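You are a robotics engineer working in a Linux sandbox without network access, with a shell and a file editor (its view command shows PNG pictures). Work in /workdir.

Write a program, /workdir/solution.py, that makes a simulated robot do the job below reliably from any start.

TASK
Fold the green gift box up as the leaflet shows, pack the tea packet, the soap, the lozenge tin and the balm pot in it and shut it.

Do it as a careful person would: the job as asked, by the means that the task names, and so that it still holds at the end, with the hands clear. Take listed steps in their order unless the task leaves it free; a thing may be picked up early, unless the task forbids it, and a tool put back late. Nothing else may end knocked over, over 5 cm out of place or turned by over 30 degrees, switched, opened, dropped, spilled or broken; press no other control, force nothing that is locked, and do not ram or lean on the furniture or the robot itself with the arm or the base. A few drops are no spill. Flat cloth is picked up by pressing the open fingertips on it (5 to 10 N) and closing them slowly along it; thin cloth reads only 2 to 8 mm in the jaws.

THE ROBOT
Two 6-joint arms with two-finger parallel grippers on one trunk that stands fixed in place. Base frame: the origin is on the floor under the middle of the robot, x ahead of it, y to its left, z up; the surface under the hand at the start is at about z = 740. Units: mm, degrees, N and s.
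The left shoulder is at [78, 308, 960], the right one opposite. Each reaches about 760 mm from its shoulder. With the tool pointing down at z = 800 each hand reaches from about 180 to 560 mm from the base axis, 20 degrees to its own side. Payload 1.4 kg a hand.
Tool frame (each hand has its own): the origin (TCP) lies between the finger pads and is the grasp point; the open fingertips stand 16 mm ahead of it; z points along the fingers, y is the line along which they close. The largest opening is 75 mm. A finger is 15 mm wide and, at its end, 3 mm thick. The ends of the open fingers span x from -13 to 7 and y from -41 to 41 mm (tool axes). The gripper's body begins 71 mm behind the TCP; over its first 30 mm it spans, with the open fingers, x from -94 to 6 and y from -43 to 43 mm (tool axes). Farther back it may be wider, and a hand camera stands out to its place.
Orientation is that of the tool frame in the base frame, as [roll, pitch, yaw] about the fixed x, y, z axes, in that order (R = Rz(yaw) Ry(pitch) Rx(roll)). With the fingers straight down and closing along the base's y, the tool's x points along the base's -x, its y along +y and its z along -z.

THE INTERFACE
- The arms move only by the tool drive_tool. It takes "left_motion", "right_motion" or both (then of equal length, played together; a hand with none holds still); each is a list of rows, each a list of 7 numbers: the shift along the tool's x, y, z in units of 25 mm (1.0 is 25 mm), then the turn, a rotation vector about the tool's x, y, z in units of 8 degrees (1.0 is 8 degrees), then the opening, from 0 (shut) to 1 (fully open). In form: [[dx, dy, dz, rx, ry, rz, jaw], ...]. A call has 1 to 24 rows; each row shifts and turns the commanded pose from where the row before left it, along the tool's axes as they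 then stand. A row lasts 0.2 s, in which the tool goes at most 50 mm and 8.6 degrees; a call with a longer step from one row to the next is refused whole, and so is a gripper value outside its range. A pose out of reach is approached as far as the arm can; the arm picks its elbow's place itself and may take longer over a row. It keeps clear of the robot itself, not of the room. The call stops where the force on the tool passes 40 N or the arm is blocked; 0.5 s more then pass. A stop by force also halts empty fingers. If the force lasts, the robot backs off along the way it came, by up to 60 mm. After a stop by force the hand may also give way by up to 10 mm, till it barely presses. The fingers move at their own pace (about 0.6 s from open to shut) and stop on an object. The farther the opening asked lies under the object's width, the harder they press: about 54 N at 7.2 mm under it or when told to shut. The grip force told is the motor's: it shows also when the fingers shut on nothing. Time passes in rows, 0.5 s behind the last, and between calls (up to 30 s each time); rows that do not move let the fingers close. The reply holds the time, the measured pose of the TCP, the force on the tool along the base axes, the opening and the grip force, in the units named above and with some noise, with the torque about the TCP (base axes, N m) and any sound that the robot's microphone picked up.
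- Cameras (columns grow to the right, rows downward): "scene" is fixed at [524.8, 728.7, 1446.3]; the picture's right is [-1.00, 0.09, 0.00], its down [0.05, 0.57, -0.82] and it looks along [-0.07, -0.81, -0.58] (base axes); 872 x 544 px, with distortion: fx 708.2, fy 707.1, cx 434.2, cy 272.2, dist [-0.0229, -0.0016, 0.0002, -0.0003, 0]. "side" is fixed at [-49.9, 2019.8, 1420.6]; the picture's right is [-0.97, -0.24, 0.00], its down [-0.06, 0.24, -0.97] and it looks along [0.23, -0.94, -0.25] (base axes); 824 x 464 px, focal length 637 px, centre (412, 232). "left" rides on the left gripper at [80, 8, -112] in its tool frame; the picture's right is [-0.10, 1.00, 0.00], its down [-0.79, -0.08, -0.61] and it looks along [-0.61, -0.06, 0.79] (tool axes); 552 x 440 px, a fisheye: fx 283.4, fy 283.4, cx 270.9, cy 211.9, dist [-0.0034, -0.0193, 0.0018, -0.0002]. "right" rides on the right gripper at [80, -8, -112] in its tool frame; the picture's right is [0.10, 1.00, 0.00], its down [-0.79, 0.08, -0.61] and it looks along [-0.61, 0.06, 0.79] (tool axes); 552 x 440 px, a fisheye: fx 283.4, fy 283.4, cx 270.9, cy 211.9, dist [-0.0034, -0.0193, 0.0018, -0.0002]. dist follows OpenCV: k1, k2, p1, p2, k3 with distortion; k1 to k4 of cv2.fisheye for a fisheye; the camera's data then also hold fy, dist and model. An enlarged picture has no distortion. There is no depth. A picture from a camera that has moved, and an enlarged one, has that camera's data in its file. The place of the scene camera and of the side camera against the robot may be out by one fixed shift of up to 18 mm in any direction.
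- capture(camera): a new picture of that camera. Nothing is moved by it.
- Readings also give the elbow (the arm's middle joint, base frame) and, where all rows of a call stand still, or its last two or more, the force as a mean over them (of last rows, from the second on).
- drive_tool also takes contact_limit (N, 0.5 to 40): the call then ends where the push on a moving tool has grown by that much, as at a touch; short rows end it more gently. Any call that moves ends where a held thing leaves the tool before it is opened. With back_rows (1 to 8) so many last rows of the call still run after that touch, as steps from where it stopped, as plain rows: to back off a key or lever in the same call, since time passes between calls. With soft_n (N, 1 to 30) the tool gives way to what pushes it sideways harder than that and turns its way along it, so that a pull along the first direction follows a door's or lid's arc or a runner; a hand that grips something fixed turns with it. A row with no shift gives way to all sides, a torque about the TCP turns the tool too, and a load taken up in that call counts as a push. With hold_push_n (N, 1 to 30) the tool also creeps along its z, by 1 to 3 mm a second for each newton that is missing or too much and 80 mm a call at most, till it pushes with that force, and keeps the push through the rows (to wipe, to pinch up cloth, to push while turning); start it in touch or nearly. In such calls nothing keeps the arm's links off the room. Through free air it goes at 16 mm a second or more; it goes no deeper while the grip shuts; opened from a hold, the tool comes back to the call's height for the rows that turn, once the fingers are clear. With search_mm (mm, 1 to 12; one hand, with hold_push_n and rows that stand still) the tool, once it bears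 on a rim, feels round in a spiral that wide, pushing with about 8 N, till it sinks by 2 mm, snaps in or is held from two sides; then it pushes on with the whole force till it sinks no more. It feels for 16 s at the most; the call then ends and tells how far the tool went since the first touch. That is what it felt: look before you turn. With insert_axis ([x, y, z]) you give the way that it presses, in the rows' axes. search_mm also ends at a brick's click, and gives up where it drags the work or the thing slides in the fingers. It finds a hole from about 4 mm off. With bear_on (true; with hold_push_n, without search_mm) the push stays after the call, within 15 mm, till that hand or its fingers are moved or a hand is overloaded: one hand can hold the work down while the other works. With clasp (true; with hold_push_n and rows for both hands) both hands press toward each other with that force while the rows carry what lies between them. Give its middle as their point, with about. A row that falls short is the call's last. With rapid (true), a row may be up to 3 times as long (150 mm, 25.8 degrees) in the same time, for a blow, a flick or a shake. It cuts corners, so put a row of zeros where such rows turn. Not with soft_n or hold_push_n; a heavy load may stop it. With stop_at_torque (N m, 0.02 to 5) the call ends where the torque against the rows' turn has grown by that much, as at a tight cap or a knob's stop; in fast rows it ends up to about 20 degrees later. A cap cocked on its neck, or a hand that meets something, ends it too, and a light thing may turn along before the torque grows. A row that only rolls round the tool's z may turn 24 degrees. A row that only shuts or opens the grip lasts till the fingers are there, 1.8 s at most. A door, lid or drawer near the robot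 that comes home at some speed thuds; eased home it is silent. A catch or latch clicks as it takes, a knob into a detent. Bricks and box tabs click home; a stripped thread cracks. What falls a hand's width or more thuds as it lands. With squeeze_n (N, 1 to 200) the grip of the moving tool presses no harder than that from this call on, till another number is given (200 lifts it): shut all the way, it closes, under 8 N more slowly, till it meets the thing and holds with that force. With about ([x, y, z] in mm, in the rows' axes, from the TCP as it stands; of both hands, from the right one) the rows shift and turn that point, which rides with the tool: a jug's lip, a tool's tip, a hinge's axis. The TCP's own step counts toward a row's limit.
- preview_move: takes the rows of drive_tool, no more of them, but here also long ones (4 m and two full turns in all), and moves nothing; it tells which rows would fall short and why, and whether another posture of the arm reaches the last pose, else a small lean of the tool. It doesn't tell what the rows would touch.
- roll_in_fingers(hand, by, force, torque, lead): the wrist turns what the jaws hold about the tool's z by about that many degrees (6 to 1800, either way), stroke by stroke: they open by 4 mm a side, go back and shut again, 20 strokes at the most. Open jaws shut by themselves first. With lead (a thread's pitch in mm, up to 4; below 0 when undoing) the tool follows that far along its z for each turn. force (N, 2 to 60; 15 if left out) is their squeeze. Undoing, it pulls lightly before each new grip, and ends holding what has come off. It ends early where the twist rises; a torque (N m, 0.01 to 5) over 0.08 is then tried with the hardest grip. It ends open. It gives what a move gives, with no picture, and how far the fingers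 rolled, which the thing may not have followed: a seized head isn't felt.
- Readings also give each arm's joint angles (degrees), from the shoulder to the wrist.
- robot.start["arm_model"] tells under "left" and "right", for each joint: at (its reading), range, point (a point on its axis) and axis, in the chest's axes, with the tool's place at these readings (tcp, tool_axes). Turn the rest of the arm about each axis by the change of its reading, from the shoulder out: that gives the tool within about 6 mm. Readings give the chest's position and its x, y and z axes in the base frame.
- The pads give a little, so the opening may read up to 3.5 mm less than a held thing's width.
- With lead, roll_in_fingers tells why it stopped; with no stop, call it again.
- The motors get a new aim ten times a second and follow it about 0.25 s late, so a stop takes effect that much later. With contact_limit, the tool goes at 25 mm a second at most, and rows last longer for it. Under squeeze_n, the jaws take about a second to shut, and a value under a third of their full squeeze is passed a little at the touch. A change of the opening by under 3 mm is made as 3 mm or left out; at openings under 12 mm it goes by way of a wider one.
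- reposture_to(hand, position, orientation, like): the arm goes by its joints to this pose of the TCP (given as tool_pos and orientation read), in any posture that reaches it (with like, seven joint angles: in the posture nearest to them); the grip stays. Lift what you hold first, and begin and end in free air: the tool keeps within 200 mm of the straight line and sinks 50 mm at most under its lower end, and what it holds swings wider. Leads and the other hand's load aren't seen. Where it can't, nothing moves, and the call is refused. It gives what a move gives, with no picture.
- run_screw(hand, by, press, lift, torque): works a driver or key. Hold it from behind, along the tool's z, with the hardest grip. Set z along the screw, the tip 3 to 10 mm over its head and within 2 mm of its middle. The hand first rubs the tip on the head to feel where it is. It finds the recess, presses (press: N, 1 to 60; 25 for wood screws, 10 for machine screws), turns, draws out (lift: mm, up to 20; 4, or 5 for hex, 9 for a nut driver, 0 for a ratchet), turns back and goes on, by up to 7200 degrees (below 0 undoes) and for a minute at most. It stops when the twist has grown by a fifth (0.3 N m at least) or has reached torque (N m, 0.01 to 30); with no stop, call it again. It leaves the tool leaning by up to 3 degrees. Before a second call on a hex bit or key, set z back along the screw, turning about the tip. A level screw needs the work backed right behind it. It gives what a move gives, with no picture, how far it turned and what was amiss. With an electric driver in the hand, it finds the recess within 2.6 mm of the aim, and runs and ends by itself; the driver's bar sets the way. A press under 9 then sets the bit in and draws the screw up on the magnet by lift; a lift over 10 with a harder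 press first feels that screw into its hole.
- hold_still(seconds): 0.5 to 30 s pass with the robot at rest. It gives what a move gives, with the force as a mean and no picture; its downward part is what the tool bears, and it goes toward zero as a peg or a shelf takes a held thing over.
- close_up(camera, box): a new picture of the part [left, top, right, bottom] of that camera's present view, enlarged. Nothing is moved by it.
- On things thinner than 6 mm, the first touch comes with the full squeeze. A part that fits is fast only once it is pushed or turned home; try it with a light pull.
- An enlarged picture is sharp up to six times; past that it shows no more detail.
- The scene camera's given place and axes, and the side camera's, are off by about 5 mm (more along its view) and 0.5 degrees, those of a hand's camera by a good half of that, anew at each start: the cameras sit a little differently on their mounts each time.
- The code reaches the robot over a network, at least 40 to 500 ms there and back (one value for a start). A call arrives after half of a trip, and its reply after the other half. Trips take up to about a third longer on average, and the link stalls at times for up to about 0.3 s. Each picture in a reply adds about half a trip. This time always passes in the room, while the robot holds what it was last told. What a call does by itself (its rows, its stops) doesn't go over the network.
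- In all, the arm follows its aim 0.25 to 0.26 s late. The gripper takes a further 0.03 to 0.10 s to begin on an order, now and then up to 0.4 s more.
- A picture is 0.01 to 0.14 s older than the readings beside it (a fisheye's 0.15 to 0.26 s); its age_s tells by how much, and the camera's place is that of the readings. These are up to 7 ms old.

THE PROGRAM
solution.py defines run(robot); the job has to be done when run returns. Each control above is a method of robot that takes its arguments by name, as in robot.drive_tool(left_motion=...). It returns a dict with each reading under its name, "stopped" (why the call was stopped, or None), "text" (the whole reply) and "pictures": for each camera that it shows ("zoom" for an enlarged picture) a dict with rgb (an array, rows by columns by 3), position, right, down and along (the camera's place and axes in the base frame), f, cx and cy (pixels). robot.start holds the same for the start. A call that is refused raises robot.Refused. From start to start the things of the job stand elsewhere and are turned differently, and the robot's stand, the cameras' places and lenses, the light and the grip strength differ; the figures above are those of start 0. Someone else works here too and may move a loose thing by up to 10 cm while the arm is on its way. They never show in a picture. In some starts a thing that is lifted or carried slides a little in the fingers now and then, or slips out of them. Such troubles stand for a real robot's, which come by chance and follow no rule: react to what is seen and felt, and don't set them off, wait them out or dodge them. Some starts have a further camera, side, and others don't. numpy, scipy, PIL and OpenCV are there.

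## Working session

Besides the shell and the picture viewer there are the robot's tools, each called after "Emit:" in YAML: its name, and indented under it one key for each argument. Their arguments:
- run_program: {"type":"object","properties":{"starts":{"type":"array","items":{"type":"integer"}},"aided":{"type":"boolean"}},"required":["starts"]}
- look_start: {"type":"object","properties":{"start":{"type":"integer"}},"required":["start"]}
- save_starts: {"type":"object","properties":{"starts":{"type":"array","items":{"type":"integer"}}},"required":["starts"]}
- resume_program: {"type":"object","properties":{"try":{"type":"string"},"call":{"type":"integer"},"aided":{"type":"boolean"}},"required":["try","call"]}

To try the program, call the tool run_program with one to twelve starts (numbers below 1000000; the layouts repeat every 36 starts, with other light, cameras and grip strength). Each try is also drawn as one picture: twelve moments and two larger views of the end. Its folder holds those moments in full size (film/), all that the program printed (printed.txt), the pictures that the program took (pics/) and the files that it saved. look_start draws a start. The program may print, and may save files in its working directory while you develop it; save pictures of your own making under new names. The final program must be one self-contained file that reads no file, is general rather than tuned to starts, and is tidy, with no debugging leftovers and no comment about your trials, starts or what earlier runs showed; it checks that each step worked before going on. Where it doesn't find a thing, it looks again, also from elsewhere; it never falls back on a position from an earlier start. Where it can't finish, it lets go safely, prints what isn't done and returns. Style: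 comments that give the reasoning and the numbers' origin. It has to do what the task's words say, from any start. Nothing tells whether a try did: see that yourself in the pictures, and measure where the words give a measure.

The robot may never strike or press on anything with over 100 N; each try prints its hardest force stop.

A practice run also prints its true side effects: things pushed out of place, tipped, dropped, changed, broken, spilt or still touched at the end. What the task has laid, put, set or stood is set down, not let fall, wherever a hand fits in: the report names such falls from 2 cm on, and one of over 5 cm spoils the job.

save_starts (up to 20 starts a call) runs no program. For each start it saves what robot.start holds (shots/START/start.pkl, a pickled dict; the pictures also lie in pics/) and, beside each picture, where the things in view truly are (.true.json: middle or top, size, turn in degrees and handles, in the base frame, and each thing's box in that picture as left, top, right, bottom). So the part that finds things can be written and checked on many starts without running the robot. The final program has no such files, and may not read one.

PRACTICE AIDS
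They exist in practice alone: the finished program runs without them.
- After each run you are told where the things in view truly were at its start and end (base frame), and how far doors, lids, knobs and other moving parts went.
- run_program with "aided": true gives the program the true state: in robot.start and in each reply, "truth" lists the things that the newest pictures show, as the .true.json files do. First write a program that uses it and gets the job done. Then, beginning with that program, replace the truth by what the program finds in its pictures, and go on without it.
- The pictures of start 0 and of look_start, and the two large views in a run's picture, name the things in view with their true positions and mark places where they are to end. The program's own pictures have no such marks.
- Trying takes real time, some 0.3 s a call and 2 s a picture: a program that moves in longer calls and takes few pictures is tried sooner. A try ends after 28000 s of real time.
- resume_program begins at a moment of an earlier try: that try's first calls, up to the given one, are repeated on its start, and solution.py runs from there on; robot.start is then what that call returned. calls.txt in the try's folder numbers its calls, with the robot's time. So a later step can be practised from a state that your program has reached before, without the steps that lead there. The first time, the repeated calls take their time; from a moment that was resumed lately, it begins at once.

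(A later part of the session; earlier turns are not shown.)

```bash
cd /workdir/src; cat a_core.py b_box.py
```

```text
"""Fold the gift box, pack the four goods and shut it."""
from collections import namedtuple

import cv2
import numpy as np
from scipy.optimize import least_squares
from scipy.spatial.transform import Rotation

TABLE = 740.0   # height of the table top, from the task
HALF = 0.8      # half the card's thickness: the jaws read 1.6 mm on it
UP = np.array([0.0, 0.0, 1.0])


class Trouble(Exception):
    """A step could not be done; the text says which."""


# --------------------------------------------------------------------------
# Poses (4 x 4 matrices; mm and degrees)
# --------------------------------------------------------------------------

def unit(v):
    v = np.asarray(v, float)
    return v / (np.linalg.norm(v, axis=-1, keepdims=True) + 1e-12)


def sin(degrees):
    return np.sin(np.radians(degrees))


def cos(degrees):
    return np.cos(np.radians(degrees))


def acos(value):
    return np.degrees(np.arccos(np.clip(value, -1, 1)))


def asin(value):
    return 90 - acos(value)


def heading(x, y):
    return np.degrees(np.arctan2(y, x))


def wrap(degrees, period=360.0):
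    return (degrees + period / 2) % period - period / 2


def shift(x, y, z):
    pose = np.eye(4)
    pose[:3, 3] = x, y, z
    return pose


def turn(vector, about=(0, 0, 0)):
    """The turn by a rotation vector about a point."""
    pose = np.eye(4)
    pose[:3, :3] = cv2.Rodrigues(np.radians(np.asarray(vector, float)))[0]
    pose[:3, 3] = about - pose[:3, :3] @ about
    return pose


def turn_of(pose):
    return Rotation.from_matrix(pose[:3, :3]).as_rotvec(degrees=True)


def frame(x, y, z, origin=(0, 0, 0)):
    """The pose with these axes, made square since given axes are rounded."""
    u, _, v = np.linalg.svd(np.column_stack([x, y, z]))
    pose = shift(*origin)
    pose[:3, :3] = u @ v
    return pose


def inv(pose):
    return np.linalg.inv(pose)


def apply(pose, points):
    return np.asarray(points, float) @ pose[:3, :3].T + pose[:3, 3]


def between(a, b, part):
    pose = a @ turn(turn_of(inv(a) @ b) * part)
    pose[:3, 3] += (b - a)[:3, 3] * part
    return pose


def gap(a, b):
    """Distance and angle between two poses."""
    return np.linalg.norm((b - a)[:3, 3]), np.linalg.norm(turn_of(inv(a) @ b))


def nudge(values, about=(0, 0, 0)):
    """A small shift (first three values) and turn (last three)."""
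    return shift(*values[:3]) @ turn(values[3:], about)


def twists(points, directions):
    """Per degree about each axis: how the origin shifts, and the turn in radians."""
    spin = np.radians(np.atleast_2d(directions))
    return np.hstack([np.cross(points, spin), spin])


def nudge_twists(about):
    return np.vstack([np.eye(3, 6), twists(about, np.eye(3))])


# --------------------------------------------------------------------------
# The arms
# --------------------------------------------------------------------------

TIP = np.array([3.0, 0.0, 16.0])   # foremost point of the rounded fingertips
WIDE = 75.0                        # largest opening
WORK = np.array([400.0, -200.0, TABLE])   # any point amid the work: pivot of corrections

# A point of a path: the tool's true pose, the opening (None: as before), and
# the force that the point `at` of the tool is to exert there.
Way = namedtuple("Way", "pose jaw force at", defaults=(None, (0, 0, 0), TIP))


def placed(pose, way):
    """A way point that is given in the axes of `pose`, in the axes outside it."""
    return way._replace(pose=pose @ way.pose, force=pose[:3, :3] @ way.force)


def lifted(way, height):
    """The way point in free air that far above a given one."""
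    return Way(shift(0, 0, height) @ way.pose, way.jaw, at=way.at)


class Arm:
    """One arm: its kinematics, its errors, and what it was last told."""

    JOINTS = [0, 1, 3, 4, 5, 6]   # the third of the seven readings is always zero
    # Nm per radian, from the joints' lag against the force read while pressing:
    # 80 and 10 in the motors, less a tenth for the links' own give.
    STIFFNESS = np.array([73.0, 73, 72, 9.5, 8.8, 8.8])
    # Degrees by which friction leaves each joint short of its command.
    FRICTION = np.array([0.2, 0.35, 0.3, 0.3, 0.2, 0.25])
    # Facing ahead with the upper arm upright and the hand straight down.
    SQUARE = np.array([0.0, 0, 90, 90, 90, 0])

    def __init__(self, name, start):
        self.name = name
        model = start["arm_model"][name]
        chest = np.round(start["chest position"])
        self.home = np.array(model["at"])[self.JOINTS]
        self.limits = np.array(model["range"], float)[self.JOINTS].T
        self.limits[0, 2] = 24   # the elbow is straight at 14; keep some bend in hand
        self.points = np.array(model["point"])[self.JOINTS] + chest
        self.axes = unit(np.array(model["axis"])[self.JOINTS])
        self.tool = frame(*model["tool_axes"], np.array(model["tcp"]) + chest)
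        tool, (_, shoulder, elbow, wrist, cross, _), axes = self.chain(self.SQUARE)
        self.mirror = np.sign(axes[0, 2])   # the left arm's joints count the other way round
        self.shoulder = shoulder - self.points[0]
        self.links = np.linalg.norm(elbow - shoulder), np.linalg.norm(wrist - elbow), wrist[2] - cross[2]
        self.crook = heading(*(wrist - elbow)[::2])
        self.cross = apply(inv(tool), wrist - UP * self.links[2])   # where the last two axes meet
        self.offsets = np.zeros(6)   # true joint angles less their readings
        self.footing = np.eye(4)     # what is left of the error beside those
        self.sag = np.zeros(6)       # steady lag of the joints in free air
        self.note(start)
        self.restart()
        self.jaw = min(WIDE, self.width)

    def chain(self, joints):
        """The tool's pose, and a point and the direction of each joint's axis."""
        pose, points, axes = np.eye(4), [], []
        for point, axis, angle in zip(self.points, self.axes, joints - self.home):
            points.append(apply(pose, point))
            axes.append(pose[:3, :3] @ axis)
            pose = pose @ turn(axis * angle, point)
        return pose @ self.tool, np.array(points), np.array(axes)

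    def solve(self, pose):
        """Joint angles for a pose, or for a stack of them, whatever their limits."""
        upper, fore, drop = self.links
        x, y, z = (pose[..., :3, :3] @ self.cross + pose[..., :3, 3] - self.points[0]).T
        facing = heading(x, y)
        ahead = Rotation.from_rotvec(np.multiply.outer(-facing, UP), degrees=True)
        pitch, lean, roll = (ahead * Rotation.from_matrix(pose[..., :3, :3] * [-1, 1, -1])
                             ).as_euler("YXZ", degrees=True).T
        out = np.hypot(x, y) + drop * sin(pitch) - self.shoulder[0]
        up = z + drop * cos(pitch) - self.shoulder[2]
        bend = acos((out ** 2 + up ** 2 - upper ** 2 - fore ** 2) / (2 * upper * fore))
        lift = heading(up, out) - heading(upper + fore * cos(bend), fore * sin(bend))
        elbow = bend + self.crook
        return np.stack([self.mirror * facing, lift, elbow, pitch - lift - elbow + 180,
                         90 - self.mirror * lean, -self.mirror * roll], -1)

    def note(self, reply):
        """Take in the readings of a reply."""
        self.reading = shift(*reply[self.name + "_tool_pos"])
        self.reading[:3, :3] = Rotation.from_euler(
            "xyz", reply[self.name + "_orientation"], degrees=True).as_matrix()
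        self.joints = self.solve(self.reading)
        self.width = reply[self.name + "_gripper_width"]
        self.grip = reply[self.name + "_finger_force"]
        self.force = np.array(reply[self.name + "_wrist_force"])

    def restart(self):
        """At the start and after a stop the commanded pose is the measured one."""
        self.command = self.reading
        self.drag = np.zeros(6)   # the friction that the command makes up for
        self.way = Way(self.pose)

    @property
    def pose(self):
        return self.footing @ self.chain(self.joints + self.offsets)[0]

    def posture(self, pose):
        """The joints' readings at which the tool truly has a pose."""
        return self.solve(inv(self.footing) @ pose) - self.offsets

    def strain(self, way):
        """The joints are springs: degrees to command beyond their place for a force."""
        pose, points, axes = self.chain(self.solve(way.pose))
        torque = np.cross(axes, apply(pose, way.at) - points) @ way.force / 1000
        return np.degrees(torque / self.STIFFNESS)

    def margin(self, joints):
        """Degrees to the nearest limit of a joint."""
        return np.minimum(joints - self.limits[0], self.limits[1] - joints).min(-1)

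    def reaches(self, *ways):
        return all(self.margin(self.posture(way.pose) + strain) > 3
                   for way in ways for strain in (0, self.strain(way)))

    def outward(self, point):
        """The level direction from this arm's shoulder to a point."""
        return unit((point - self.points[0]) * [1, 1, 0])

    def aim(self, way):
        """Go on to a way point; gives the pose to command for it."""
        joints = self.posture(way.pose)
        self.drag = np.clip(self.drag + joints - self.posture(self.way.pose), -self.FRICTION, self.FRICTION)
        self.way, self.jaw = way, way.jaw
        return self.chain(np.clip(joints + self.strain(way) + self.drag + self.sag, *self.limits))[0]

    def steps(self, ways, speed, spin):
        """Way points one row apart, at most `speed` mm and `spin` degrees."""
        last, steps = self.way._replace(jaw=self.jaw), []
        for way in ways:
            way = way._replace(jaw=last.jaw if way.jaw is None else way.jaw)
            far, angle = gap(last.pose, way.pose)
            # The joints take up a load at different paces: over 6 N a row the tip skids.
            push = np.linalg.norm(np.subtract(way.force, last.force))
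            count = max(1, int(np.ceil(max(far / speed, angle / spin, push / 6) - 1e-6)))
            for part in np.arange(1, count + 1) / count:
                steps.append(Way(between(last.pose, way.pose, part), *(
                    np.multiply(a, 1 - part) + np.multiply(b, part) for a, b in zip(last[1:], way[1:]))))
            last = way
        return steps


class Rig:
    """Moves the arms along paths given as true poses."""

    def __init__(self, robot):
        self.robot = robot
        self.left, self.right = (Arm(name, robot.start) for name in ("left", "right"))
        self.arms = (self.left, self.right)
        self.heard = ""   # the text of the last move's replies, for the sounds in it

    def note(self, reply):
        for arm in self.arms:
            arm.note(reply)
        self.heard += reply["text"]

    def move(self, arm, *ways, **options):
        return self.move_both({arm: ways}, **options)

    def move_both(self, paths, speed=40.0, spin=8.0, **options):
        """Play the arms' paths together. False where the move was stopped."""
        self.heard = ""
        steps = {arm: arm.steps(ways, speed, spin) for arm, ways in paths.items()}
        rows = {arm: [] for arm in paths}
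        for index in range(max(map(len, steps.values()))):
            aims = {arm: arm.aim(ways[min(index, len(ways) - 1)]) for arm, ways in steps.items()}
            # The interface refuses rows of over 50 mm or 8.6 degrees.
            parts = 1 + int(max(np.divide(gap(arm.command, aims[arm]), (49, 8.5)).max()
                                for arm in paths))
            for arm in paths:
                for left in range(parts, 0, -1):
                    pose = between(arm.command, aims[arm], 1 / left)
                    step, arm.command = inv(arm.command) @ pose, pose
                    row = np.r_[step[:3, 3] / 25, turn_of(step) / 8, np.clip(arm.jaw / WIDE, 0, 1)]
                    rows[arm].append(row.tolist())
        for first in range(0, len(rows[arm]), 24):
            motions = {arm.name + "_motion": rows[arm][first:first + 24] for arm in paths}
            reply = self.robot.drive_tool(**motions, **options)
            self.note(reply)
            if reply["stopped"]:
                for arm in paths:
                    arm.restart()
                return False
        return True

    def settle(self, arm, within=1.5):
        """In free air: take out what the tool still lies off its way point."""
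        for _ in range(2):
            if gap(arm.pose, arm.way.pose)[0] < within:
                return
            arm.sag = np.clip(arm.sag + 0.7 * (arm.posture(arm.way.pose) - arm.joints), -2, 2)
            self.move(arm, arm.way)

    def route(self, arm, goal, height):
        """Way points up to `height`, across and down to the goal."""
        if arm.margin(arm.posture(goal.pose)) < 0:
            raise Trouble(f"the {arm.name} hand does not reach {np.round(goal.pose[:3, 3])}")
        ends = [shift(0, 0, max(0.0, height - pose[2, 3])) @ pose for pose in (arm.way.pose, goal.pose)]
        here, there = map(arm.solve, ends)
        ways = [Way(ends[0])] if ends[0][2, 3] > arm.way.pose[2, 3] + 1 else []
        # Turning as the joints would keeps the wrist's roll within its range.
        count = 1 + int(np.abs(there - here).max() / 40)
        for part in np.arange(1, count + 1) / count:
            pose = arm.chain(here + (there - here) * part)[0]
            pose[:3, 3] = between(*ends, part)[:3, 3]
            ways.append(Way(pose, goal.jaw))
        return ways + [goal]


# --------------------------------------------------------------------------
# The blank
# --------------------------------------------------------------------------
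# Its own axes: origin amid the base, y toward the lid, z up. The outlines were
# measured in close-ups of the flat blank. A fold's angle is 0 when flat and 90
# in the finished box.

Panel = namedtuple("Panel", "parent hinge out outline")


def make_panels():
    """Each panel's parent, the middle of its fold, the way it points, its outline."""
    def both(half):
        return half + [(-x, y) for x, y in half[::-1]]

    panels = {
        "base": (None, (0, 0), (1, 0), both([(86.3, -75.6), (86.3, 75.6)])),
        "front": ("base", (0, -75.6), (0, -1), both([(87.2, -124), (87.2, -75.6)])),
        "top": ("front", (0, -124), (0, -1), both([(84.3, -130), (84.3, -124)])),
        "inner": ("top", (0, -130), (0, -1), both(
            [(28.7, -176.7), (31, -179.4), (63, -179.4), (65.3, -176.7), (80.5, -176.7),
             (84.3, -130)])),
        "back": ("base", (0, 75.6), (0, 1), both([(87.2, 75.6), (87.2, 124.3)])),
        "lid": ("back", (0, 124.3), (0, 1), both([(82.4, 124.3), (82.4, 267.3)])),
        "tuck": ("lid", (0, 267.3), (0, 1), both([(77.4, 267.3), (66.5, 308.6)])),
    }
    for side, s in (("right ", 1), ("left ", -1)):
        for name, parent, (x, y), out, outline in (
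            ("side", "base", (86.3, 0), (s, 0),
             [(86.3, -72.7), (134.6, -72.7), (134.6, 72.7), (86.3, 72.7)]),
            ("front ear", side + "side", (110, -72.7), (0, -1),
             [(88.4, -132.8), (123, -132.8), (132.5, -113.7), (132.5, -72.7), (88.4, -72.7)]),
            ("back ear", side + "side", (110, 72.7), (0, 1),
             [(88.4, 72.7), (132.5, 72.7), (132.5, 108.5), (123, 127.8), (88.4, 127.8)]),
            ("wing", "lid", (82.4, 210), (s, 0),
             [(82.4, 130), (88, 132), (95, 137), (104, 146), (115, 160), (124.4, 175),
              (124.4, 245.3), (82.4, 260.6)]),
        ):
            panels[side + name] = (parent, (s * x, y), out, [(s * u, v) for u, v in outline][::s])
    return {name: Panel(parent, np.r_[hinge, 0.0], np.r_[out, 0.0], np.array(outline, float))
            for name, (parent, hinge, out, outline) in panels.items()}


PANELS = make_panels()
NAMES = list(PANELS)
FOLDS = NAMES[1:]
# The two slots in the base, clockwise since they are holes.
SLOTS = [np.array([(a, -72.2), (a, -67.8), (b, -67.8), (b, -72.2)])
         for a, b in ((30, 63), (-63, -30))]


def lineage(name):
    """The folds between the base and a panel."""
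    return [] if name == "base" else lineage(PANELS[name].parent) + [name]


MOVED_BY = np.array([[fold in lineage(name) for fold in FOLDS] for name in NAMES])


def within(outline, points):
    """Which points lie inside a polygon."""
    a, b = outline, np.roll(outline, -1, 0)
    x, y = points[:, 0, None], points[:, 1, None]
    across = (a[:, 1] > y) != (b[:, 1] > y)
    reach = a[:, 0] + (b[:, 0] - a[:, 0]) * (y - a[:, 1]) / (b[:, 1] - a[:, 1] + 1e-12)
    return (across & (x < reach)).sum(1) % 2 == 1


def cut_edges(spacing=4.0):
    """Points on all cut edges of the flat blank, their outward normals and panels."""
    points, normals, owners = [], [], []
    for owner, outline in [*enumerate(p.outline for p in PANELS.values()), *((0, s) for s in SLOTS)]:
        for a, b in zip(outline, np.roll(outline, -1, 0)):
            count = int((np.linalg.norm(b - a) - 2) / spacing)
            along = unit(b - a)
            for k in range(count):
                points.append([*((a + b) / 2 + along * spacing * (k - (count - 1) / 2)), 0])
                normals.append([along[1], -along[0], 0])
                owners.append(owner)
    points, normals, owners = map(np.array, (points, normals, owners))
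    beside = points + 0.3 * normals
    joined = (np.any([within(panel.outline, beside) for panel in PANELS.values()], 0)
              & ~np.any([within(slot, beside) for slot in SLOTS], 0))
    return points[~joined], normals[~joined], owners[~joined]


EDGE_POINTS, EDGE_NORMALS, EDGE_OWNERS = cut_edges()


def panel_poses(pose, angles):
    """For each panel, the pose that takes its flat outline to where it is."""
    poses = {"base": pose}
    for name, angle in zip(FOLDS, angles):
        panel = PANELS[name]
        poses[name] = poses[panel.parent] @ turn(np.cross(panel.out, UP) * angle, panel.hinge)
    return np.array(list(poses.values()))


def showing_edges(poses, eye, focal, chosen):
    """Of the chosen edge points, those at which green ends as seen from `eye`.

    That is where no panel hides the point, and either no panel lies behind it
    or the card's brown core shows at least a pixel wide. Gives the points, the
    directions along their edges, and their indices.
    """
    index = np.flatnonzero(chosen)
    own = poses[EDGE_OWNERS[index]]
    points = np.einsum("nij,nj->ni", own[:, :3, :3], EDGE_POINTS[index]) + own[:, :3, 3]
    normals = np.einsum("nij,nj->ni", own[:, :3, :3], EDGE_NORMALS[index])
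    sight = unit(eye - points)
    slant = (own[:, :3, 2] * sight).sum(1)
    faces = own[:, :3, 2] * np.sign(slant)[:, None]
    points = points + HALF * faces
    per_mm = focal / np.linalg.norm(eye - points, axis=1)
    core = 2 * HALF * (normals * sight).sum(1) * per_mm > 1
    along = np.cross(faces, normals)
    beside = points + unit(np.cross(along, sight)) * (2 / per_mm)[:, None]
    hidden = np.abs(slant) < 0.1   # a face seen edge-on shows no green
    backed = np.zeros(len(index), bool)
    for k, (pose, panel) in enumerate(zip(poses, PANELS.values())):
        start, ends = (eye - pose[:3, 3]) @ pose[:3, :3], (beside - pose[:3, 3]) @ pose[:3, :3]
        part = start[2] / (start[2] - ends[:, 2] + 1e-9)
        hit = within(panel.outline, start + (ends - start) * part[:, None])
        hit &= (part > 0) & (EDGE_OWNERS[index] != k)
        hidden |= hit & (part < 1.01)
        backed |= hit
    shows = ~hidden & (core | ~backed)
    return points[shows], along[shows], index[shows]
```

```bash
cd /workdir/src; cat c_see.py
```

```text
# --------------------------------------------------------------------------
# Pictures
# --------------------------------------------------------------------------

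# One open finger's outline in its hand's picture, as lines in tool axes with the
# number of points to take on each; averaged from pictures of both hands.
FINGER_LINES = [((6.7, 57.3, -45.7), (6.1, 44.2, -12.9), 10),
                ((6.1, 44.2, -12.9), (5.5, 40.2, 12.8), 8),
                ((4.9, 39.6, 15.7), (4.3, 38.0, 15.9), 3),
                ((2.5, 37.5, 15.9), (-7.4, 37.0, 13.7), 3),
                ((-7.4, 37.0, 13.7), (-41.1, 38.1, -28.2), 12)]


def corners(xs, ys, zs):
    return [(x, y, z) for x in xs for y in ys for z in zs]


def hand_parts(width):
    """Corners (tool axes) of the two fingers, the gripper's body and the wrist."""
    fingers = [corners((-9, 6), (s * width / 2, s * (width / 2 + 3)), [16])
               + corners((-62, 7), (s * width / 2, s * (width / 2 + 23)), (-54, -70)) for s in (1, -1)]
    return [np.array(part, float) for part in (
        *fingers, corners((-100, 7), (-62, 62), (-70, -90)),
        corners((-85, 0), (-42, 42), (-90, -260)))]


class Picture:
    """A picture and its lens. `pose` is the camera's as given, until it is corrected."""

    DIRECTIONS = 12   # edge directions told apart

    def __init__(self, data, arm=None):
        self.data, self.arm = data, arm
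        self.rgb = np.asarray(data["rgb"], np.float32)
        self.given = frame(data["right"], data["down"], data["along"], data["position"])
        self.pose = self.given
        self.clear = np.ones(self.rgb.shape[:2], np.uint8)   # 0 where the robot is in the way
        self.green = cv2.GaussianBlur(self.rgb[..., 1] - self.rgb[..., 0], (0, 0), 0.6)
        # The card has a fifth to a third more green than red; wood has less.
        self.card = ((self.green > 0.14 * self.rgb[..., 1] + 2)
                     & (self.rgb[..., 1] > 0.95 * self.rgb[..., 2]))

    def pixels(self, points, pose=None):
        """Columns and rows at which points of the base frame show."""
        pose = self.pose if pose is None else pose
        x, y, z = np.moveaxis((points - pose[:3, 3]) @ pose[:3, :3], -1, 0)
        data = self.data
        k = data.get("dist")
        if data.get("model") == "fisheye":
            off = np.hypot(x, y) + 1e-9
            angle = np.minimum(np.arctan2(off, z), 1.7)
            scale = angle * np.polyval([*k[3::-1], 1], angle ** 2) / off
        else:
            scale = 1 / np.maximum(z, 1.0)
            if k is not None:
                scale *= np.polyval([k[1], k[0], 1], np.minimum((x * x + y * y) * scale ** 2, 2))
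        return np.stack([data["f"] * x * scale + data["cx"] - 0.5,
                         data.get("fy", data["f"]) * y * scale + data["cy"] - 0.5], -1)

    def per_mm(self, points):
        return self.data["f"] / np.linalg.norm(points - self.pose[:3, 3], axis=-1)

    def edge_pixels(self, points, along, pose=None):
        """Where edge points show, and the edges' normals in the picture."""
        at = self.pixels(points, pose)
        run = unit(self.pixels(points + 0.1 * along, pose) - at)
        return at, np.stack([-run[..., 1], run[..., 0]], -1)

    @staticmethod
    def sample(image, at):
        """The image at a grid of pixels, 0 outside it."""
        at = at.astype(np.float32)
        return cv2.remap(image, at[..., 0], at[..., 1], cv2.INTER_LINEAR)

    def cells(self, at):
        """Rows and columns for looking pixels up; what is outside goes to the border."""
        size = self.clear.shape
        return tuple(np.clip(np.round(at[..., 1 - k]), 0, size[k] - 1).astype(int) for k in (0, 1))

    def mask_robot(self, arms):
        """Mark the border and what the hands and forearms hide."""
        self.clear[:] = 1
        for arm in arms:
            pose = arm.pose
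            _, points, _ = arm.chain(arm.joints + arm.offsets)
            cube = np.array(corners(*[(-35, 35)] * 3))
            links = [np.vstack([points[k] + cube, points[k + 1] + cube]) for k in (1, 2)]
            for part in [apply(pose, part) for part in hand_parts(arm.width)] + links:
                # Midpoints too, since a fisheye bends straight edges.
                part = ((part[:, None] + part) / 2).reshape(-1, 3)
                part = part[unit(part - self.pose[:3, 3]) @ self.pose[:3, 2] > 0.1]
                if len(part) > 2:
                    cv2.fillConvexPoly(self.clear, cv2.convexHull(self.pixels(part).astype(np.int32)), 0)
        if self.data.get("model") == "fisheye":
            rows, columns = np.indices(self.clear.shape)
            # The corners beyond this radius are black.
            self.clear[np.hypot(columns - self.data["cx"], rows - self.data["cy"]) > self.data["f"]] = 0
        self.clear = cv2.erode(self.clear, np.ones((9, 9)), borderValue=0)

    def map_edges(self):
        """For each direction, every pixel's distance to where green ends that way."""
        near = np.ones((5, 5), np.uint8)
        level = np.maximum(cv2.dilate(self.green, near), 6) / (cv2.dilate(np.uint8(self.card), near) + 1e-6)
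        fall = [-cv2.Sobel(self.green, cv2.CV_32F, *order) / 8 / level for order in ((1, 0), (0, 1))]
        # An edge loses at least a sixth of the green from one pixel to the next.
        edges = cv2.Canny(*(np.int16(1000 * np.clip(f, -5, 5)) for f in fall), 130, 190, L2gradient=True) > 0
        facing = heading(*fall)
        step = 360 / self.DIRECTIONS
        self.distances = np.array([
            cv2.distanceTransform(np.uint8(~(edges & (np.abs(wrap(facing - k * step)) < step))), cv2.DIST_L2, 3)
            for k in range(self.DIRECTIONS)])

    def edge_distance(self, at, normals):
        """Distance to the nearest like edge, and whether the place can be seen."""
        direction = np.round(heading(normals[..., 0], normals[..., 1]) * self.DIRECTIONS / 360)
        cells = self.cells(at)
        return self.distances[(direction.astype(int) % self.DIRECTIONS, *cells)], self.clear[cells] > 0

    def steepest_fall(self, image, at, normals, reach):
        """Along each normal: where the image falls most, and its values before and after."""
        steps = np.arange(-reach - 1.5, reach + 1.6, 0.25)
        profile = self.sample(image, at[:, None] + normals[:, None] * steps[:, None])
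        fall = cv2.blur(profile[:, 3:-9] - profile[:, 9:-3], (3, 1))
        best, rows = fall.argmax(1), np.arange(len(at))
        return steps[6:-6][best], profile[rows, best], profile[rows, best + 12]


def find_mount(picture, mount):
    """A hand camera's true place on its hand, from the outline of the open fingers.

    None where they do not stand out dark against what lies behind them.
    """
    points, along = [], []
    for a, b, count in FINGER_LINES:
        points += [np.add(a, np.subtract(b, a) * (k + 0.5) / count) for k in range(count)]
        along += [unit(np.subtract(b, a))] * count
    points = np.vstack([points, np.multiply(points, (1, -1, 1))])
    along = np.vstack([along, np.multiply(along, (-1, 1, -1))])
    darkness, error = -picture.rgb.max(2), np.zeros(6)
    for reach in (22, 12, 6, 3, 2):
        at, normals = picture.edge_pixels(points, along, mount @ nudge(error))
        offset, inside, outside = picture.steepest_fall(darkness, at, normals, reach)
        found, sharp = at + normals * offset[:, None], outside < 1.2 * inside - 3

        def misses(values):
            miss = ((picture.pixels(points, mount @ nudge(values)) - found) * normals).sum(1)
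            return np.r_[miss * sharp, values[:3] / 8, values[3:] / 0.6]

        fit = least_squares(misses, error, loss="cauchy", f_scale=max(0.5, reach / 5))
        error = fit.x
    return mount @ nudge(error) if np.mean(sharp & (np.abs(fit.fun[:-6]) < 1)) > 0.8 else None


# --------------------------------------------------------------------------
# Following the blank, and the arms' errors along with it
# --------------------------------------------------------------------------

class Tracker:
    """A Kalman filter that is fed the blank's edges as the cameras show them.

    The hands lie up to 15 mm and 5 degrees off their readings. The blank is a
    known shape on a known plane, so every picture of it also tells about those
    errors, and they are part of the state.
    """

    PLACE = slice(0, 3)     # the base's x, y and heading
    ANGLES = slice(3, 17)   # the folds
    SCENE = slice(17, 23)   # the scene camera's shift and turn
    # For each arm: six joint offsets, six values of passing play, its footing.
    ARMS = {"left": 23, "right": 41}
    PLAY = np.array([0.2, 0.2, 0.25, 0.4, 0.4, 0.4])   # scatter between pictures, degrees

    def __init__(self, rig):
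        self.rig = rig
        self.state = np.zeros(59)
        arm = np.r_[[1.0, 1.5, 2, 2, 2.5, 2], self.PLAY, [2.0] * 3, [0.4] * 3]
        self.spread = np.diag(np.r_[[20.0, 20, 4], [0.3] * 14, [12.0] * 3, [0.5] * 3, arm, arm] ** 2)
        pictures = rig.robot.start["pictures"]
        self.given_mounts = {arm.name: inv(arm.reading) @ Picture(pictures[arm.name]).given
                             for arm in rig.arms}
        self.mounts = {}

    @property
    def pose(self):
        x, y, yaw = self.state[self.PLACE]
        return shift(x, y, TABLE + HALF) @ turn(UP * yaw)

    def poses(self):
        return panel_poses(self.pose, self.state[self.ANGLES])

    def angle(self, fold):
        return self.state[3 + FOLDS.index(fold)]

    def doubt(self, fold):
        return np.sqrt(self.spread.diagonal()[3 + FOLDS.index(fold)])

    def fold_frame(self, fold):
        """Origin amid the fold, y along it, x the way its flap points when flat."""
        panel = PANELS[fold]
        return (self.poses()[NAMES.index(panel.parent)]
                @ frame(panel.out, np.cross(UP, panel.out), UP, panel.hinge))

    def forget(self, first, values, doubts):
        part = slice(first, first + len(values))
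        self.state[part] = values
        self.spread[part, :] = self.spread[:, part] = 0
        self.spread[part, part] = np.diag(np.square(doubts))

    def expect(self, fold, angle=None, doubt=3.0):
        """Say what a fold's angle should be after a move (None: as it was)."""
        self.forget(3 + FOLDS.index(fold), [self.angle(fold) if angle is None else angle], [doubt])

    def expect_place(self, pose=None, doubt=8.0):
        """Say where the base should be after a move (None: where it was)."""
        pose = self.pose if pose is None else pose
        self.forget(0, [*pose[:2, 3], heading(*pose[:2, 0])], [doubt, doubt, doubt / 3])

    def place_cameras(self, *pictures):
        """Pass the state on to the arms and the pictures.

        Each picture also learns which part of the state moves its camera, and how.
        """
        for arm in self.rig.arms:
            errors = self.state[self.ARMS[arm.name]:]
            arm.offsets, arm.footing = errors[:6] + errors[6:12], nudge(errors[12:18], WORK)
        for picture in pictures:
            arm = picture.arm
            if arm is None:
                picture.pose = nudge(self.state[self.SCENE], picture.given[:3, 3]) @ picture.given
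                picture.part, picture.twists = self.SCENE, nudge_twists(picture.pose[:3, 3])
                continue
            given = self.given_mounts[arm.name]
            joints = arm.solve(picture.given @ inv(given))
            tool, points, axes = arm.chain(joints + arm.offsets)
            picture.pose = arm.footing @ tool @ self.mounts.get(arm.name, given)
            picture.part = slice(self.ARMS[arm.name], self.ARMS[arm.name] + 18)
            picture.twists = np.vstack([twists(points, axes)] * 2 + [nudge_twists(WORK)])

    def prepare(self, data, arm=None):
        picture = Picture(data, arm)
        if arm and arm.name not in self.mounts and arm.width > WIDE - 0.6:
            mount = find_mount(picture, self.given_mounts[arm.name])
            if mount is not None:
                self.mounts[arm.name] = mount
        self.place_cameras(picture)
        picture.mask_robot(self.rig.arms)
        return picture

    def capture(self, arm=None):
        """A new picture from an arm's camera, or else from the scene camera."""
        name = arm.name if arm else "scene"
        return self.prepare(self.rig.robot.capture(camera=name)["pictures"][name], arm)

    def close_up(self, points):
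        """The part of the scene camera's view that holds the points, enlarged."""
        whole = Picture(self.rig.robot.start["pictures"]["scene"])
        self.place_cameras(whole)
        at, size = whole.pixels(points), np.array(whole.clear.shape[::-1])
        low = np.clip(at.min(0) - 20, 0, size - 60)
        box = [int(v) for v in (*low, *np.clip(at.max(0) + 20, low + 50, size - 1))]
        return self.prepare(self.rig.robot.close_up(camera="scene", box=box)["pictures"]["zoom"])

    def outline(self):
        """All corners of all panels."""
        return np.vstack([apply(pose, np.c_[panel.outline, np.zeros(len(panel.outline))])
                          for pose, panel in zip(self.poses(), PANELS.values())])

    def look(self, *arms, scene=False):
        """Take pictures and learn from them. False where they do not fit the blank."""
        pictures = [self.capture(arm) for arm in arms]
        return self.learn(pictures + [self.close_up(self.outline())] if scene else pictures)

    def edges(self, picture, chosen=True):
        return showing_edges(self.poses(), picture.pose[:3, 3], picture.data["f"],
                             np.broadcast_to(chosen, len(EDGE_OWNERS)))

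    def find_flat_blank(self, picture):
        """Match the flat outline to the green in a plan view. Gives the share that fits."""
        cell = 5.0
        x, y = np.meshgrid(np.arange(-250, 1150, cell), np.arange(-950, 950, cell))
        at = picture.pixels(np.stack([x, y, np.full_like(x, TABLE)], -1))
        # Green speaks for the blank, bare table against it, hidden places say nothing.
        plan = picture.sample(np.float32(np.where(picture.card, 1, -1) * picture.clear), at)
        best = (-np.inf,)
        for yaw in range(0, 360, 3):
            stencil = np.zeros((131, 131), np.float32)
            for panel in PANELS.values():
                outline = panel.outline @ turn(UP * yaw)[:2, :2].T / cell + 65
                cv2.fillPoly(stencil, [np.int32(np.round(outline))], 1)
            _, score, _, (column, row) = cv2.minMaxLoc(cv2.matchTemplate(plan, stencil, cv2.TM_CCORR))
            best = max(best, (score / stencil.sum(), x[0, column + 65], y[row + 65, 0], yaw))
        self.forget(0, best[1:], [15, 15, 3])
        return best[0]

    def search_place(self, pictures, chosen, reach):
        """Slide and turn the model over the table to where most chosen edges agree."""
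        steps = np.linspace(-1, 1, 13)
        slides = np.array(corners(steps, steps, [0.0]))
        while reach > 2:
            turns = [turn(UP * step * reach / 3, self.pose[:3, 3]) for step in steps]
            # Where the edges leave a choice, the smaller change wins.
            scores = -2 * (np.square(slides).sum(1) + np.square(steps)[:, None])
            for picture in pictures:
                points, along, _ = self.edges(picture, chosen)
                normals = picture.edge_pixels(points, along)[1]
                slack = 1.5 + reach / 5 * picture.per_mm(points)
                for row, turned in zip(scores, turns):
                    distance, clear = picture.edge_distance(
                        picture.pixels(apply(turned, points) + reach * slides[:, None]), normals)
                    row += (np.maximum(0, 1 - distance / slack) * clear).sum(1)
            spin, slide = np.unravel_index(scores.argmax(), scores.shape)
            self.state[self.PLACE] += reach * np.r_[slides[slide, :2], steps[spin] / 3]
            reach /= 4

    def search_angle(self, pictures, k, chosen, doubt):
        """Swing fold k to where most of the chosen edges agree."""
        expected, step = self.state[3 + k], max(1.0, doubt / 8)
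        best = (-np.inf, expected)
        for angle in np.arange(max(-20, expected - 3 * doubt), min(170, expected + 3 * doubt), step):
            self.state[3 + k] = angle
            score = -((angle - expected) / doubt) ** 2
            for picture in pictures:
                points, along, _ = self.edges(picture, chosen)
                distance, clear = picture.edge_distance(*picture.edge_pixels(points, along))
                slack = 1.5 + (1 + step / 2) * picture.per_mm(points)
                score += (np.maximum(-0.2, 1 - distance / slack) * clear).sum()
            best = max(best, (score, angle))
        self.state[3 + k] = best[1]

    def measure(self, picture, reach):
        """Pixels from the model's edges to the picture's (nan: none), their slopes and panels."""
        points, along, index = self.edges(picture)
        at, normals = picture.edge_pixels(points, along)
        seen = picture.clear[picture.cells(at)] > 0
        points, index, at, normals = points[seen], index[seen], at[seen], normals[seen]
        slope = np.zeros((len(points), len(self.state)))
        if not seen.any():
            return np.zeros(0), slope, index
        offset, inside, outside = picture.steepest_fall(picture.green, at, normals, reach)
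        offset[(inside < 5) | (outside > 0.5 * inside)] = np.nan
        pull = np.stack([((picture.pixels(points + 0.1 * e) - at) * normals).sum(1) * 10
                         for e in np.eye(3)], 1)
        wrench = np.hstack([pull, np.cross(points, pull)])
        folds = np.array([self.fold_frame(fold) for fold in FOLDS])
        slope[:, self.PLACE] = wrench @ nudge_twists(self.pose[:3, 3])[[0, 1, 5]].T
        slope[:, self.ANGLES] = (wrench @ twists(folds[:, :3, 3], -folds[:, :3, 1]).T
                                 * MOVED_BY[EDGE_OWNERS[index]])
        slope[:, picture.part] = -wrench @ picture.twists.T
        return offset, slope, EDGE_OWNERS[index]

    def fit(self, pictures):
        """Move the state to the pictures. Gives its new spread, and for each panel
        how many of its edge points should show and how many do."""
        self.place_cameras(*pictures)
        before, weight = self.state.copy(), np.linalg.inv(self.spread)

        # Coarse: the place from the panels that are known, then the others in turn.
        doubts = np.sqrt(self.spread.diagonal()[self.ANGLES])
        unsure = doubts > 4
        drift, camera = np.eye(len(self.state), 2), pictures[0].twists
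        drift[pictures[0].part] = -(camera[:, :3] + np.cross(camera[:, 3:], self.pose[:3, 3]))[:, :2]
        reach = 3 * np.sqrt((drift.T @ self.spread @ drift).diagonal().max())
        self.search_place(pictures, ~(MOVED_BY & unsure).any(1)[EDGE_OWNERS], max(reach, 6))
        for k in np.flatnonzero(unsure):
            unsure[k] = False
            panels = MOVED_BY[:, k] & ~(MOVED_BY & unsure).any(1)
            self.search_angle(pictures, k, panels[EDGE_OWNERS], doubts[k])

        # Fine: Gauss-Newton steps on the distances to the edges, in pixels.
        for reach in (8, 6, 4, 3, 2, 2, 2):
            offset, slope, owners = map(np.concatenate, zip(*(self.measure(p, reach) for p in pictures)))
            trust = np.nan_to_num(1 / (1 + (offset / (reach / 3)) ** 2))
            total = weight + slope.T @ (slope * trust[:, None])
            self.state += np.linalg.solve(
                total, slope.T @ np.nan_to_num(trust * offset) + weight @ (before - self.state))
            self.place_cameras(*pictures)
        return (np.linalg.inv(total), np.bincount(owners, minlength=len(NAMES)),
                np.bincount(owners, np.abs(offset) < 1.2, len(NAMES)))

    def learn(self, pictures):
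        """Learn from pictures. False, with nothing changed, where they do not fit the blank."""
        for picture in pictures:
            picture.map_edges()
            if picture.arm:
                self.forget(self.ARMS[picture.arm.name] + 6, np.zeros(6), self.PLAY)
        state, spread = self.state.copy(), self.spread.copy()
        best, doubted = None, set()
        while True:
            after, shown, found = self.fit(pictures)
            if best is None or found.sum() > best[3].sum() + 3:
                best = self.state, after, shown, found
            # A panel whose edges are missing is not where it was thought to be.
            missing = {fold for fold, n, k in zip(FOLDS, shown[1:], found[1:]) if n >= 8 and k < 0.45 * n}
            self.state = state.copy()
            if missing <= doubted or found.sum() < 0.3 * shown.sum():
                break
            doubted |= missing
            for fold in doubted:
                self.expect(fold, doubt=35)
        fits = best[3].sum() >= max(25, 0.55 * best[2].sum())
        self.state, self.spread = best[:2] if fits else (state, spread)
        self.agreement = int(best[3].sum()), int(best[2].sum())
        self.place_cameras(*pictures)
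        return fits
```

```bash
cd /workdir/src; cat d_job.py
```

```text
# --------------------------------------------------------------------------
# The job
# --------------------------------------------------------------------------

X, Y = np.eye(3)[:2]
FLOOR = 2 * HALF   # the top of flat card above the table
WALL = 48.4        # the box's height


def pad(side, width):
    """The tip of one finger's pad (tool axes); side is +1 or -1 along the tool's y."""
    return TIP + [0, side * width / 2, 0]


def hand(point, closing, pointing=-UP, at=TIP):
    """The tool's pose with its point `at` at a point, and its y and z as given."""
    x = unit(np.cross(closing, pointing))
    return frame(x, np.cross(unit(pointing), x), unit(pointing), point) @ shift(*-np.asarray(at))


def stand(foot, toward, tilt, width, side, press=0.0):
    """One fingertip at `foot`; the other lies `toward` from it, raised by a tilt of the hand."""
    at = pad(-side, width)
    pose = hand(foot, side * (toward * cos(tilt) + UP * sin(tilt)), toward * sin(tilt) - UP * cos(tilt), at)
    return Way(pose, width, -press * UP, at)


def bearing(way, press):
    """Way points that land on a way point lightly, and then press."""
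    return [way._replace(force=-part * UP) for part in (0, 3, 3, press)]


def easy_side(arm, point, closing):
    """+1 or -1: which way along a line the tool's y takes less roll of the wrist."""
    return 1 if np.cross(UP, arm.outward(point)) @ closing > 0 else -1


def leaning(arm, point, closing, least=0, jaw=WIDE):
    """The most upright way point at a place that the arm reaches, leaning away from it."""
    upright = hand(point, closing * easy_side(arm, point, closing))
    for tilt in range(least, 61, 5):
        pose = turn(np.cross(arm.outward(point), UP) * tilt, point) @ upright
        if arm.reaches(Way(pose), Way(shift(*arm.outward(point) * 20 + UP * 30) @ pose)):
            return Way(pose, jaw)
    raise Trouble(f"the {arm.name} hand does not reach {np.round(point)}")


def set_after(peak):
    """The angle that a fold keeps: the card springs back by about half."""
    return max(0.0, 0.53 * (peak - 4))


def lying(x, y, yaw):
    return shift(x, y, TABLE + HALF) @ turn(UP * yaw)


class Job:
    def __init__(self, robot):
        self.rig = Rig(robot)
        self.left, self.right = self.rig.arms
        self.box = Tracker(self.rig)

    def at(self, x, y, z=0.0):
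        """A point given in the box's axes."""
        return apply(self.box.pose, (x, y, z))

    def clearance(self):
        """A height at which the fingertips pass over the box and the goods."""
        return max(self.box.outline()[:, 2].max(), TABLE + 30) + 40

    def go(self, arm, way):
        self.rig.move(arm, *self.rig.route(arm, way, self.clearance()), speed=45)

    def play(self, arm, *ways, **options):
        """Move along way points that are given in the box's axes."""
        return self.rig.move(arm, *(placed(self.box.pose, way) for way in ways), **options)

    def hover(self, arm, way):
        """Go above a way point in the box's axes, and look from there."""
        way = placed(self.box.pose, way)
        self.go(arm, lifted(way, self.clearance() - way.pose[2, 3]))
        self.look(arm)

    def land(self, arm, way):
        self.play(arm, way, speed=25)
        self.rig.settle(arm)

    def park(self, arm):
        point = arm.points[0] * [1, 1, 0] + [230, 0 if arm is self.left else -130, TABLE + 200]
        self.go(arm, leaning(arm, point, np.cross(UP, arm.outward(point))))

    def look(self, *arms, scene=False):
        if not self.box.look(*arms, scene=scene):
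            self.box.expect_place(doubt=35)
            if not self.box.look(*arms, scene=True):
                raise Trouble("the box is lost from sight")

    def view(self, arm, target, roll=0.0, tilt=0, height=110.0):
        """Bring the hand's camera to where it looks at a point of the table."""
        closing = turn(UP * roll)[:3, :3] @ np.cross(UP, arm.outward(target))
        point = target + UP * height
        over = np.linalg.norm((point - arm.points[0])[:2]) - 560
        self.go(arm, leaning(arm, point - arm.outward(point) * max(over, 0), closing, tilt))

    def survey(self):
        """Find the blank, and learn the hands' errors from views of it."""
        picture = self.box.prepare(self.rig.robot.start["pictures"]["scene"])
        if self.box.find_flat_blank(picture) < 0.3 or not self.box.learn([picture]):
            raise Trouble("the blank is not to be seen")
        for x, y, roll, tilt in ((0, 120, 0, 0), (60, 0, 75, 0), (60, 180, -75, 25)):
            self.view(self.right, self.at(x, y), roll, tilt)
            self.look(self.right)
        self.park(self.right)
        for x, y, roll in ((60, -170, 0), (0, -150, -60)):
            self.view(self.left, self.at(x, y), roll)
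            self.look(self.left)
        self.park(self.left)
        self.look(scene=True)

    def slide(self, goal):
        """Draw the blank over the table under one fingertip of the right hand."""
        arm = self.right
        toward = self.box.pose[:3, :3].T @ np.cross(UP, arm.outward(self.at(0, 50)))
        way = stand(np.array([0, 50, HALF]), toward, 0, 10, 1)
        self.go(arm, placed(self.box.pose, lifted(way, 8)))
        start, end = placed(self.box.pose, way), placed(goal, way)
        force = 6 * (0.75 * unit((end.pose - start.pose)[:3, 3]) - UP)
        self.rig.move(arm, *bearing(start, 6), start._replace(force=force), end._replace(force=force),
                      speed=12, spin=4)
        note('slid')
        self.box.expect_place(shift(*(arm.pose - end.pose)[:3, 3]) @ goal, 15)
        self.rig.move(arm, Way(arm.pose), lifted(Way(arm.pose, WIDE), 100))
        self.look(arm, scene=True)

    def carry(self, goal, side=1):
        """Move the box by its right side."""
        arm = self.right
        way = Way(hand((87, 0, 18), side * X), 45)
        self.go(arm, placed(self.box.pose, way))
        held = way._replace(jaw=0)
        self.play(arm, held, squeeze_n=20)
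        self.rig.move(arm, placed(goal, held), speed=15, spin=4)
        note('carried')
        self.box.expect_place(goal, 12)
        self.play(arm, way, way, lifted(way._replace(jaw=WIDE), 90))
        self.box.expect("right side")
        self.look(arm, scene=True)

    def flap(self, fold):
        """A flap's length, and its angle to the table."""
        panel = PANELS[fold]
        if fold == "inner":
            return 47.5, self.box.angle("top") + self.box.angle("inner")
        return ((panel.outline - panel.hinge[:2]) @ panel.out[:2]).max(), self.box.angle(fold)

    def pinch(self, fold, most=170.0, most_tilt=40.0, squeeze=9.0, press=20.0):
        """Turn a flap up between one finger on its parent and one behind its edge."""
        arm, box, panel = self.right, self.box, PANELS[fold]
        side = easy_side(arm, self.at(*panel.hinge), box.pose[:3, :3] @ panel.out)
        length, start = self.flap(fold)
        edge = length * max(0, cos(start))
        low = start < 10   # the outer fingertip has to be down on the table to catch the edge
        inside = min(WIDE - edge - (6 if low else 3), 0.85 * length)
        hinge = panel.hinge + HALF * UP + (22 * X if fold == "inner" else 0)

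        def way(tilt, width, press=0.0, foot=inside):
            return stand(hinge - foot * panel.out, panel.out, tilt, width, side, press)

        first = -2.5 if low else 2
        wide = way(first, WIDE, foot=min(inside, WIDE - edge - (6 if low else 15)))
        self.hover(arm, wide)
        self.land(arm, lifted(wide, 6))
        down = way(first, WIDE)._replace(at=TIP) if low else way(first, WIDE)
        self.play(arm, lifted(down, 4), *bearing(down, press), speed=10)
        width = inside + edge
        self.play(arm, way(first, width, press)._replace(jaw=width - 32, at=down.at), squeeze_n=squeeze)
        # While the edge sticks to the pad, tilting the hand about the inner fingertip
        # turns the flap; once it leans far enough on the pad it slides and the jaws shut.
        ways, tilt, lead = [], 4, start
        while tilt < most_tilt and arm.reaches(placed(box.pose, way(tilt + 4, width, press))):
            tilt += 4
            lead = asin(min(0.95, sin(start - first) + inside * (sin(tilt) - sin(first)) / length))
            width = min(width, inside * cos(tilt) + length * cos(lead))
            ways.append(way(tilt, width - 4, press)._replace(jaw=inside + edge - 32))
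            if lead > 56 and tilt >= 24:
                break
        self.play(arm, *ways)
        note(f'tilted {tilt} w{width:.0f}')
        peak = tilt + lead
        if lead > 46 or (lead > 30 and arm.width < arm.jaw + 2):
            least = max(9, inside * cos(tilt) + length * cos(most - tilt) + 5)
            self.play(arm, *(way(tilt, w, press) for w in np.linspace(arm.width, least, 8)[1:]), squeeze_n=20)
            peak = tilt + acos((arm.width - 5 - inside * cos(tilt)) / length)
        note(f'peak {peak:.0f}', snap=True)
        opening = [way(tilt, w, 6) for w in np.linspace(arm.width, WIDE, int((WIDE - arm.width) / 15) + 2)]
        self.play(arm, *opening, way(tilt, WIDE), lifted(way(tilt, WIDE, foot=inside - 8), 15),
                  lifted(way(tilt / 2, WIDE, foot=20), length + 15), lifted(way(0, WIDE), length + 50))
        box.expect_place()
        box.expect(fold, (start + set_after(peak)) / 2, 8 + abs(set_after(peak) - start) / 4)
        if fold == "inner":
            box.expect("top", box.angle("inner") / 5)
        for child in FOLDS:
            if PANELS[child].parent == fold and peak > 130:
                box.expect(child, doubt=10)
        self.look(arm, scene=True)

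    def ear_ways(self, fold):
        panel = PANELS[fold]
        inward = -np.sign(panel.hinge[0]) * X
        corner = -86.3 * inward + panel.hinge[1] * Y
        up = UP * sin(87) - inward * cos(87)
        axis = up * np.cross(panel.out, inward)[2]
        length = ((panel.outline - panel.hinge[:2]) @ panel.out[:2]).max()
        ahead, radius = (-panel.out, 30) if fold.startswith("right") else (panel.out, length - 4)
        flat = hand(corner + 22 * up + radius * panel.out, np.cross(ahead, up), -up)

        def way(angle, jaw=0.0, press=0.0):
            pose = turn(axis * angle, corner) @ flat
            return Way(pose, jaw, -press * UP, apply(inv(pose), corner - panel.out * max(0, angle) * 0.3))

        start = self.box.angle(fold)
        return ([way(start, 40)], [way(start)],
                [way(angle, 0, 3 + angle / 15) for angle in np.linspace(start, 160, 14)],
                [*(way(angle, 0, (angle - 70) / 8) for angle in range(148, 83, -16)), way(84), way(84, 30), way(84, 30),
                 lifted(way(84, 30), 45), lifted(way(84, WIDE), 80)])

    def ear(self, fold):
        arm = self.right
        (wide,), *parts = self.ear_ways(fold)
        log('margins', [round(float(arm.margin(arm.posture(self.box.pose @ w.pose)))) for p in parts for w in p[::3]])
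        self.hover(arm, wide._replace(jaw=WIDE))
        self.land(arm, wide)
        for k, part in enumerate(parts):
            self.play(arm, *part, squeeze_n=40)
            note(f'ear{k}', snap=k == 1)
        self.box.expect_place(doubt=15)
        self.box.expect(fold, 70, 25)
        self.box.expect(PANELS[fold].parent)
        self.look(arm, scene=True)


    def front(self):
        left, right, box = self.left, self.right, self.box
        side = easy_side(left, self.at(0, -75), -box.pose[:3, 1])

        def way(inner, outer, z):
            """The pads at these distances outside the front fold."""
            return Way(hand((0, -75.6 - (inner + outer) / 2, z), -side * Y), outer - inner)

        def holding(angle, width=0):
            return way(53 * cos(angle) - width / 2, 53 * cos(angle) + width / 2, 24 + 53 * sin(angle))

        pin = stand(np.array([22, 45, HALF]), -Y, 30, 14, easy_side(right, self.at(0, 45), -box.pose[:3, 1]))
        log('side', side, [round(float(left.margin(left.posture(box.pose @ w.pose)))) for w in (holding(0), way(-30, 2, 20))])
        self.park(right)
        self.hover(left, holding(0, WIDE))
        self.go(right, placed(box.pose, lifted(pin, 8)))
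        self.play(right, *bearing(pin, 16))
        note('pinned', True)
        self.land(left, holding(0, 60))
        self.play(left, holding(0), squeeze_n=25)
        note('gripped', True, left)
        self.play(left, *(holding(a) for a in range(10, 91, 10)))
        note('raised', True, left)
        self.play(left, holding(75), holding(60), holding(50), holding(50, 40), holding(50, 40), way(15, 55, 105), way(70, 95, 105), way(70, 95, 72))
        note('behind', True, left)
        for k, part in enumerate(([(25, 50, 75), (2, 27, 78)], [(-16, 10, 70), (-27, 18, 55)], [(-30, 18, 45), (-28, 18, 36)],
                     [(-28, 2, 36), (-22, 1, 28)], [(-14, 1, 23), (-8, 1, 18)], [(-3, -3, 18)])):
            self.play(left, *(way(*p) for p in part), speed=12, squeeze_n=50)
            note(f'roll{k}', True, left)
        self.play(left, way(-20, 14, 18), way(-20, 14, 18), way(-30, 24, 70), way(0, 75, 110))
        note('off', True, left)
        self.play(right, pin, lifted(pin, 60))
        self.park(right)
        box.expect_place()
        for fold in FOLDS:
            if fold in ("front", "top", "inner") or "side" in fold or "front ear" in fold:
                box.expect(fold, 89, 3)
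        self.look(left, scene=True)
        self.park(left)
```

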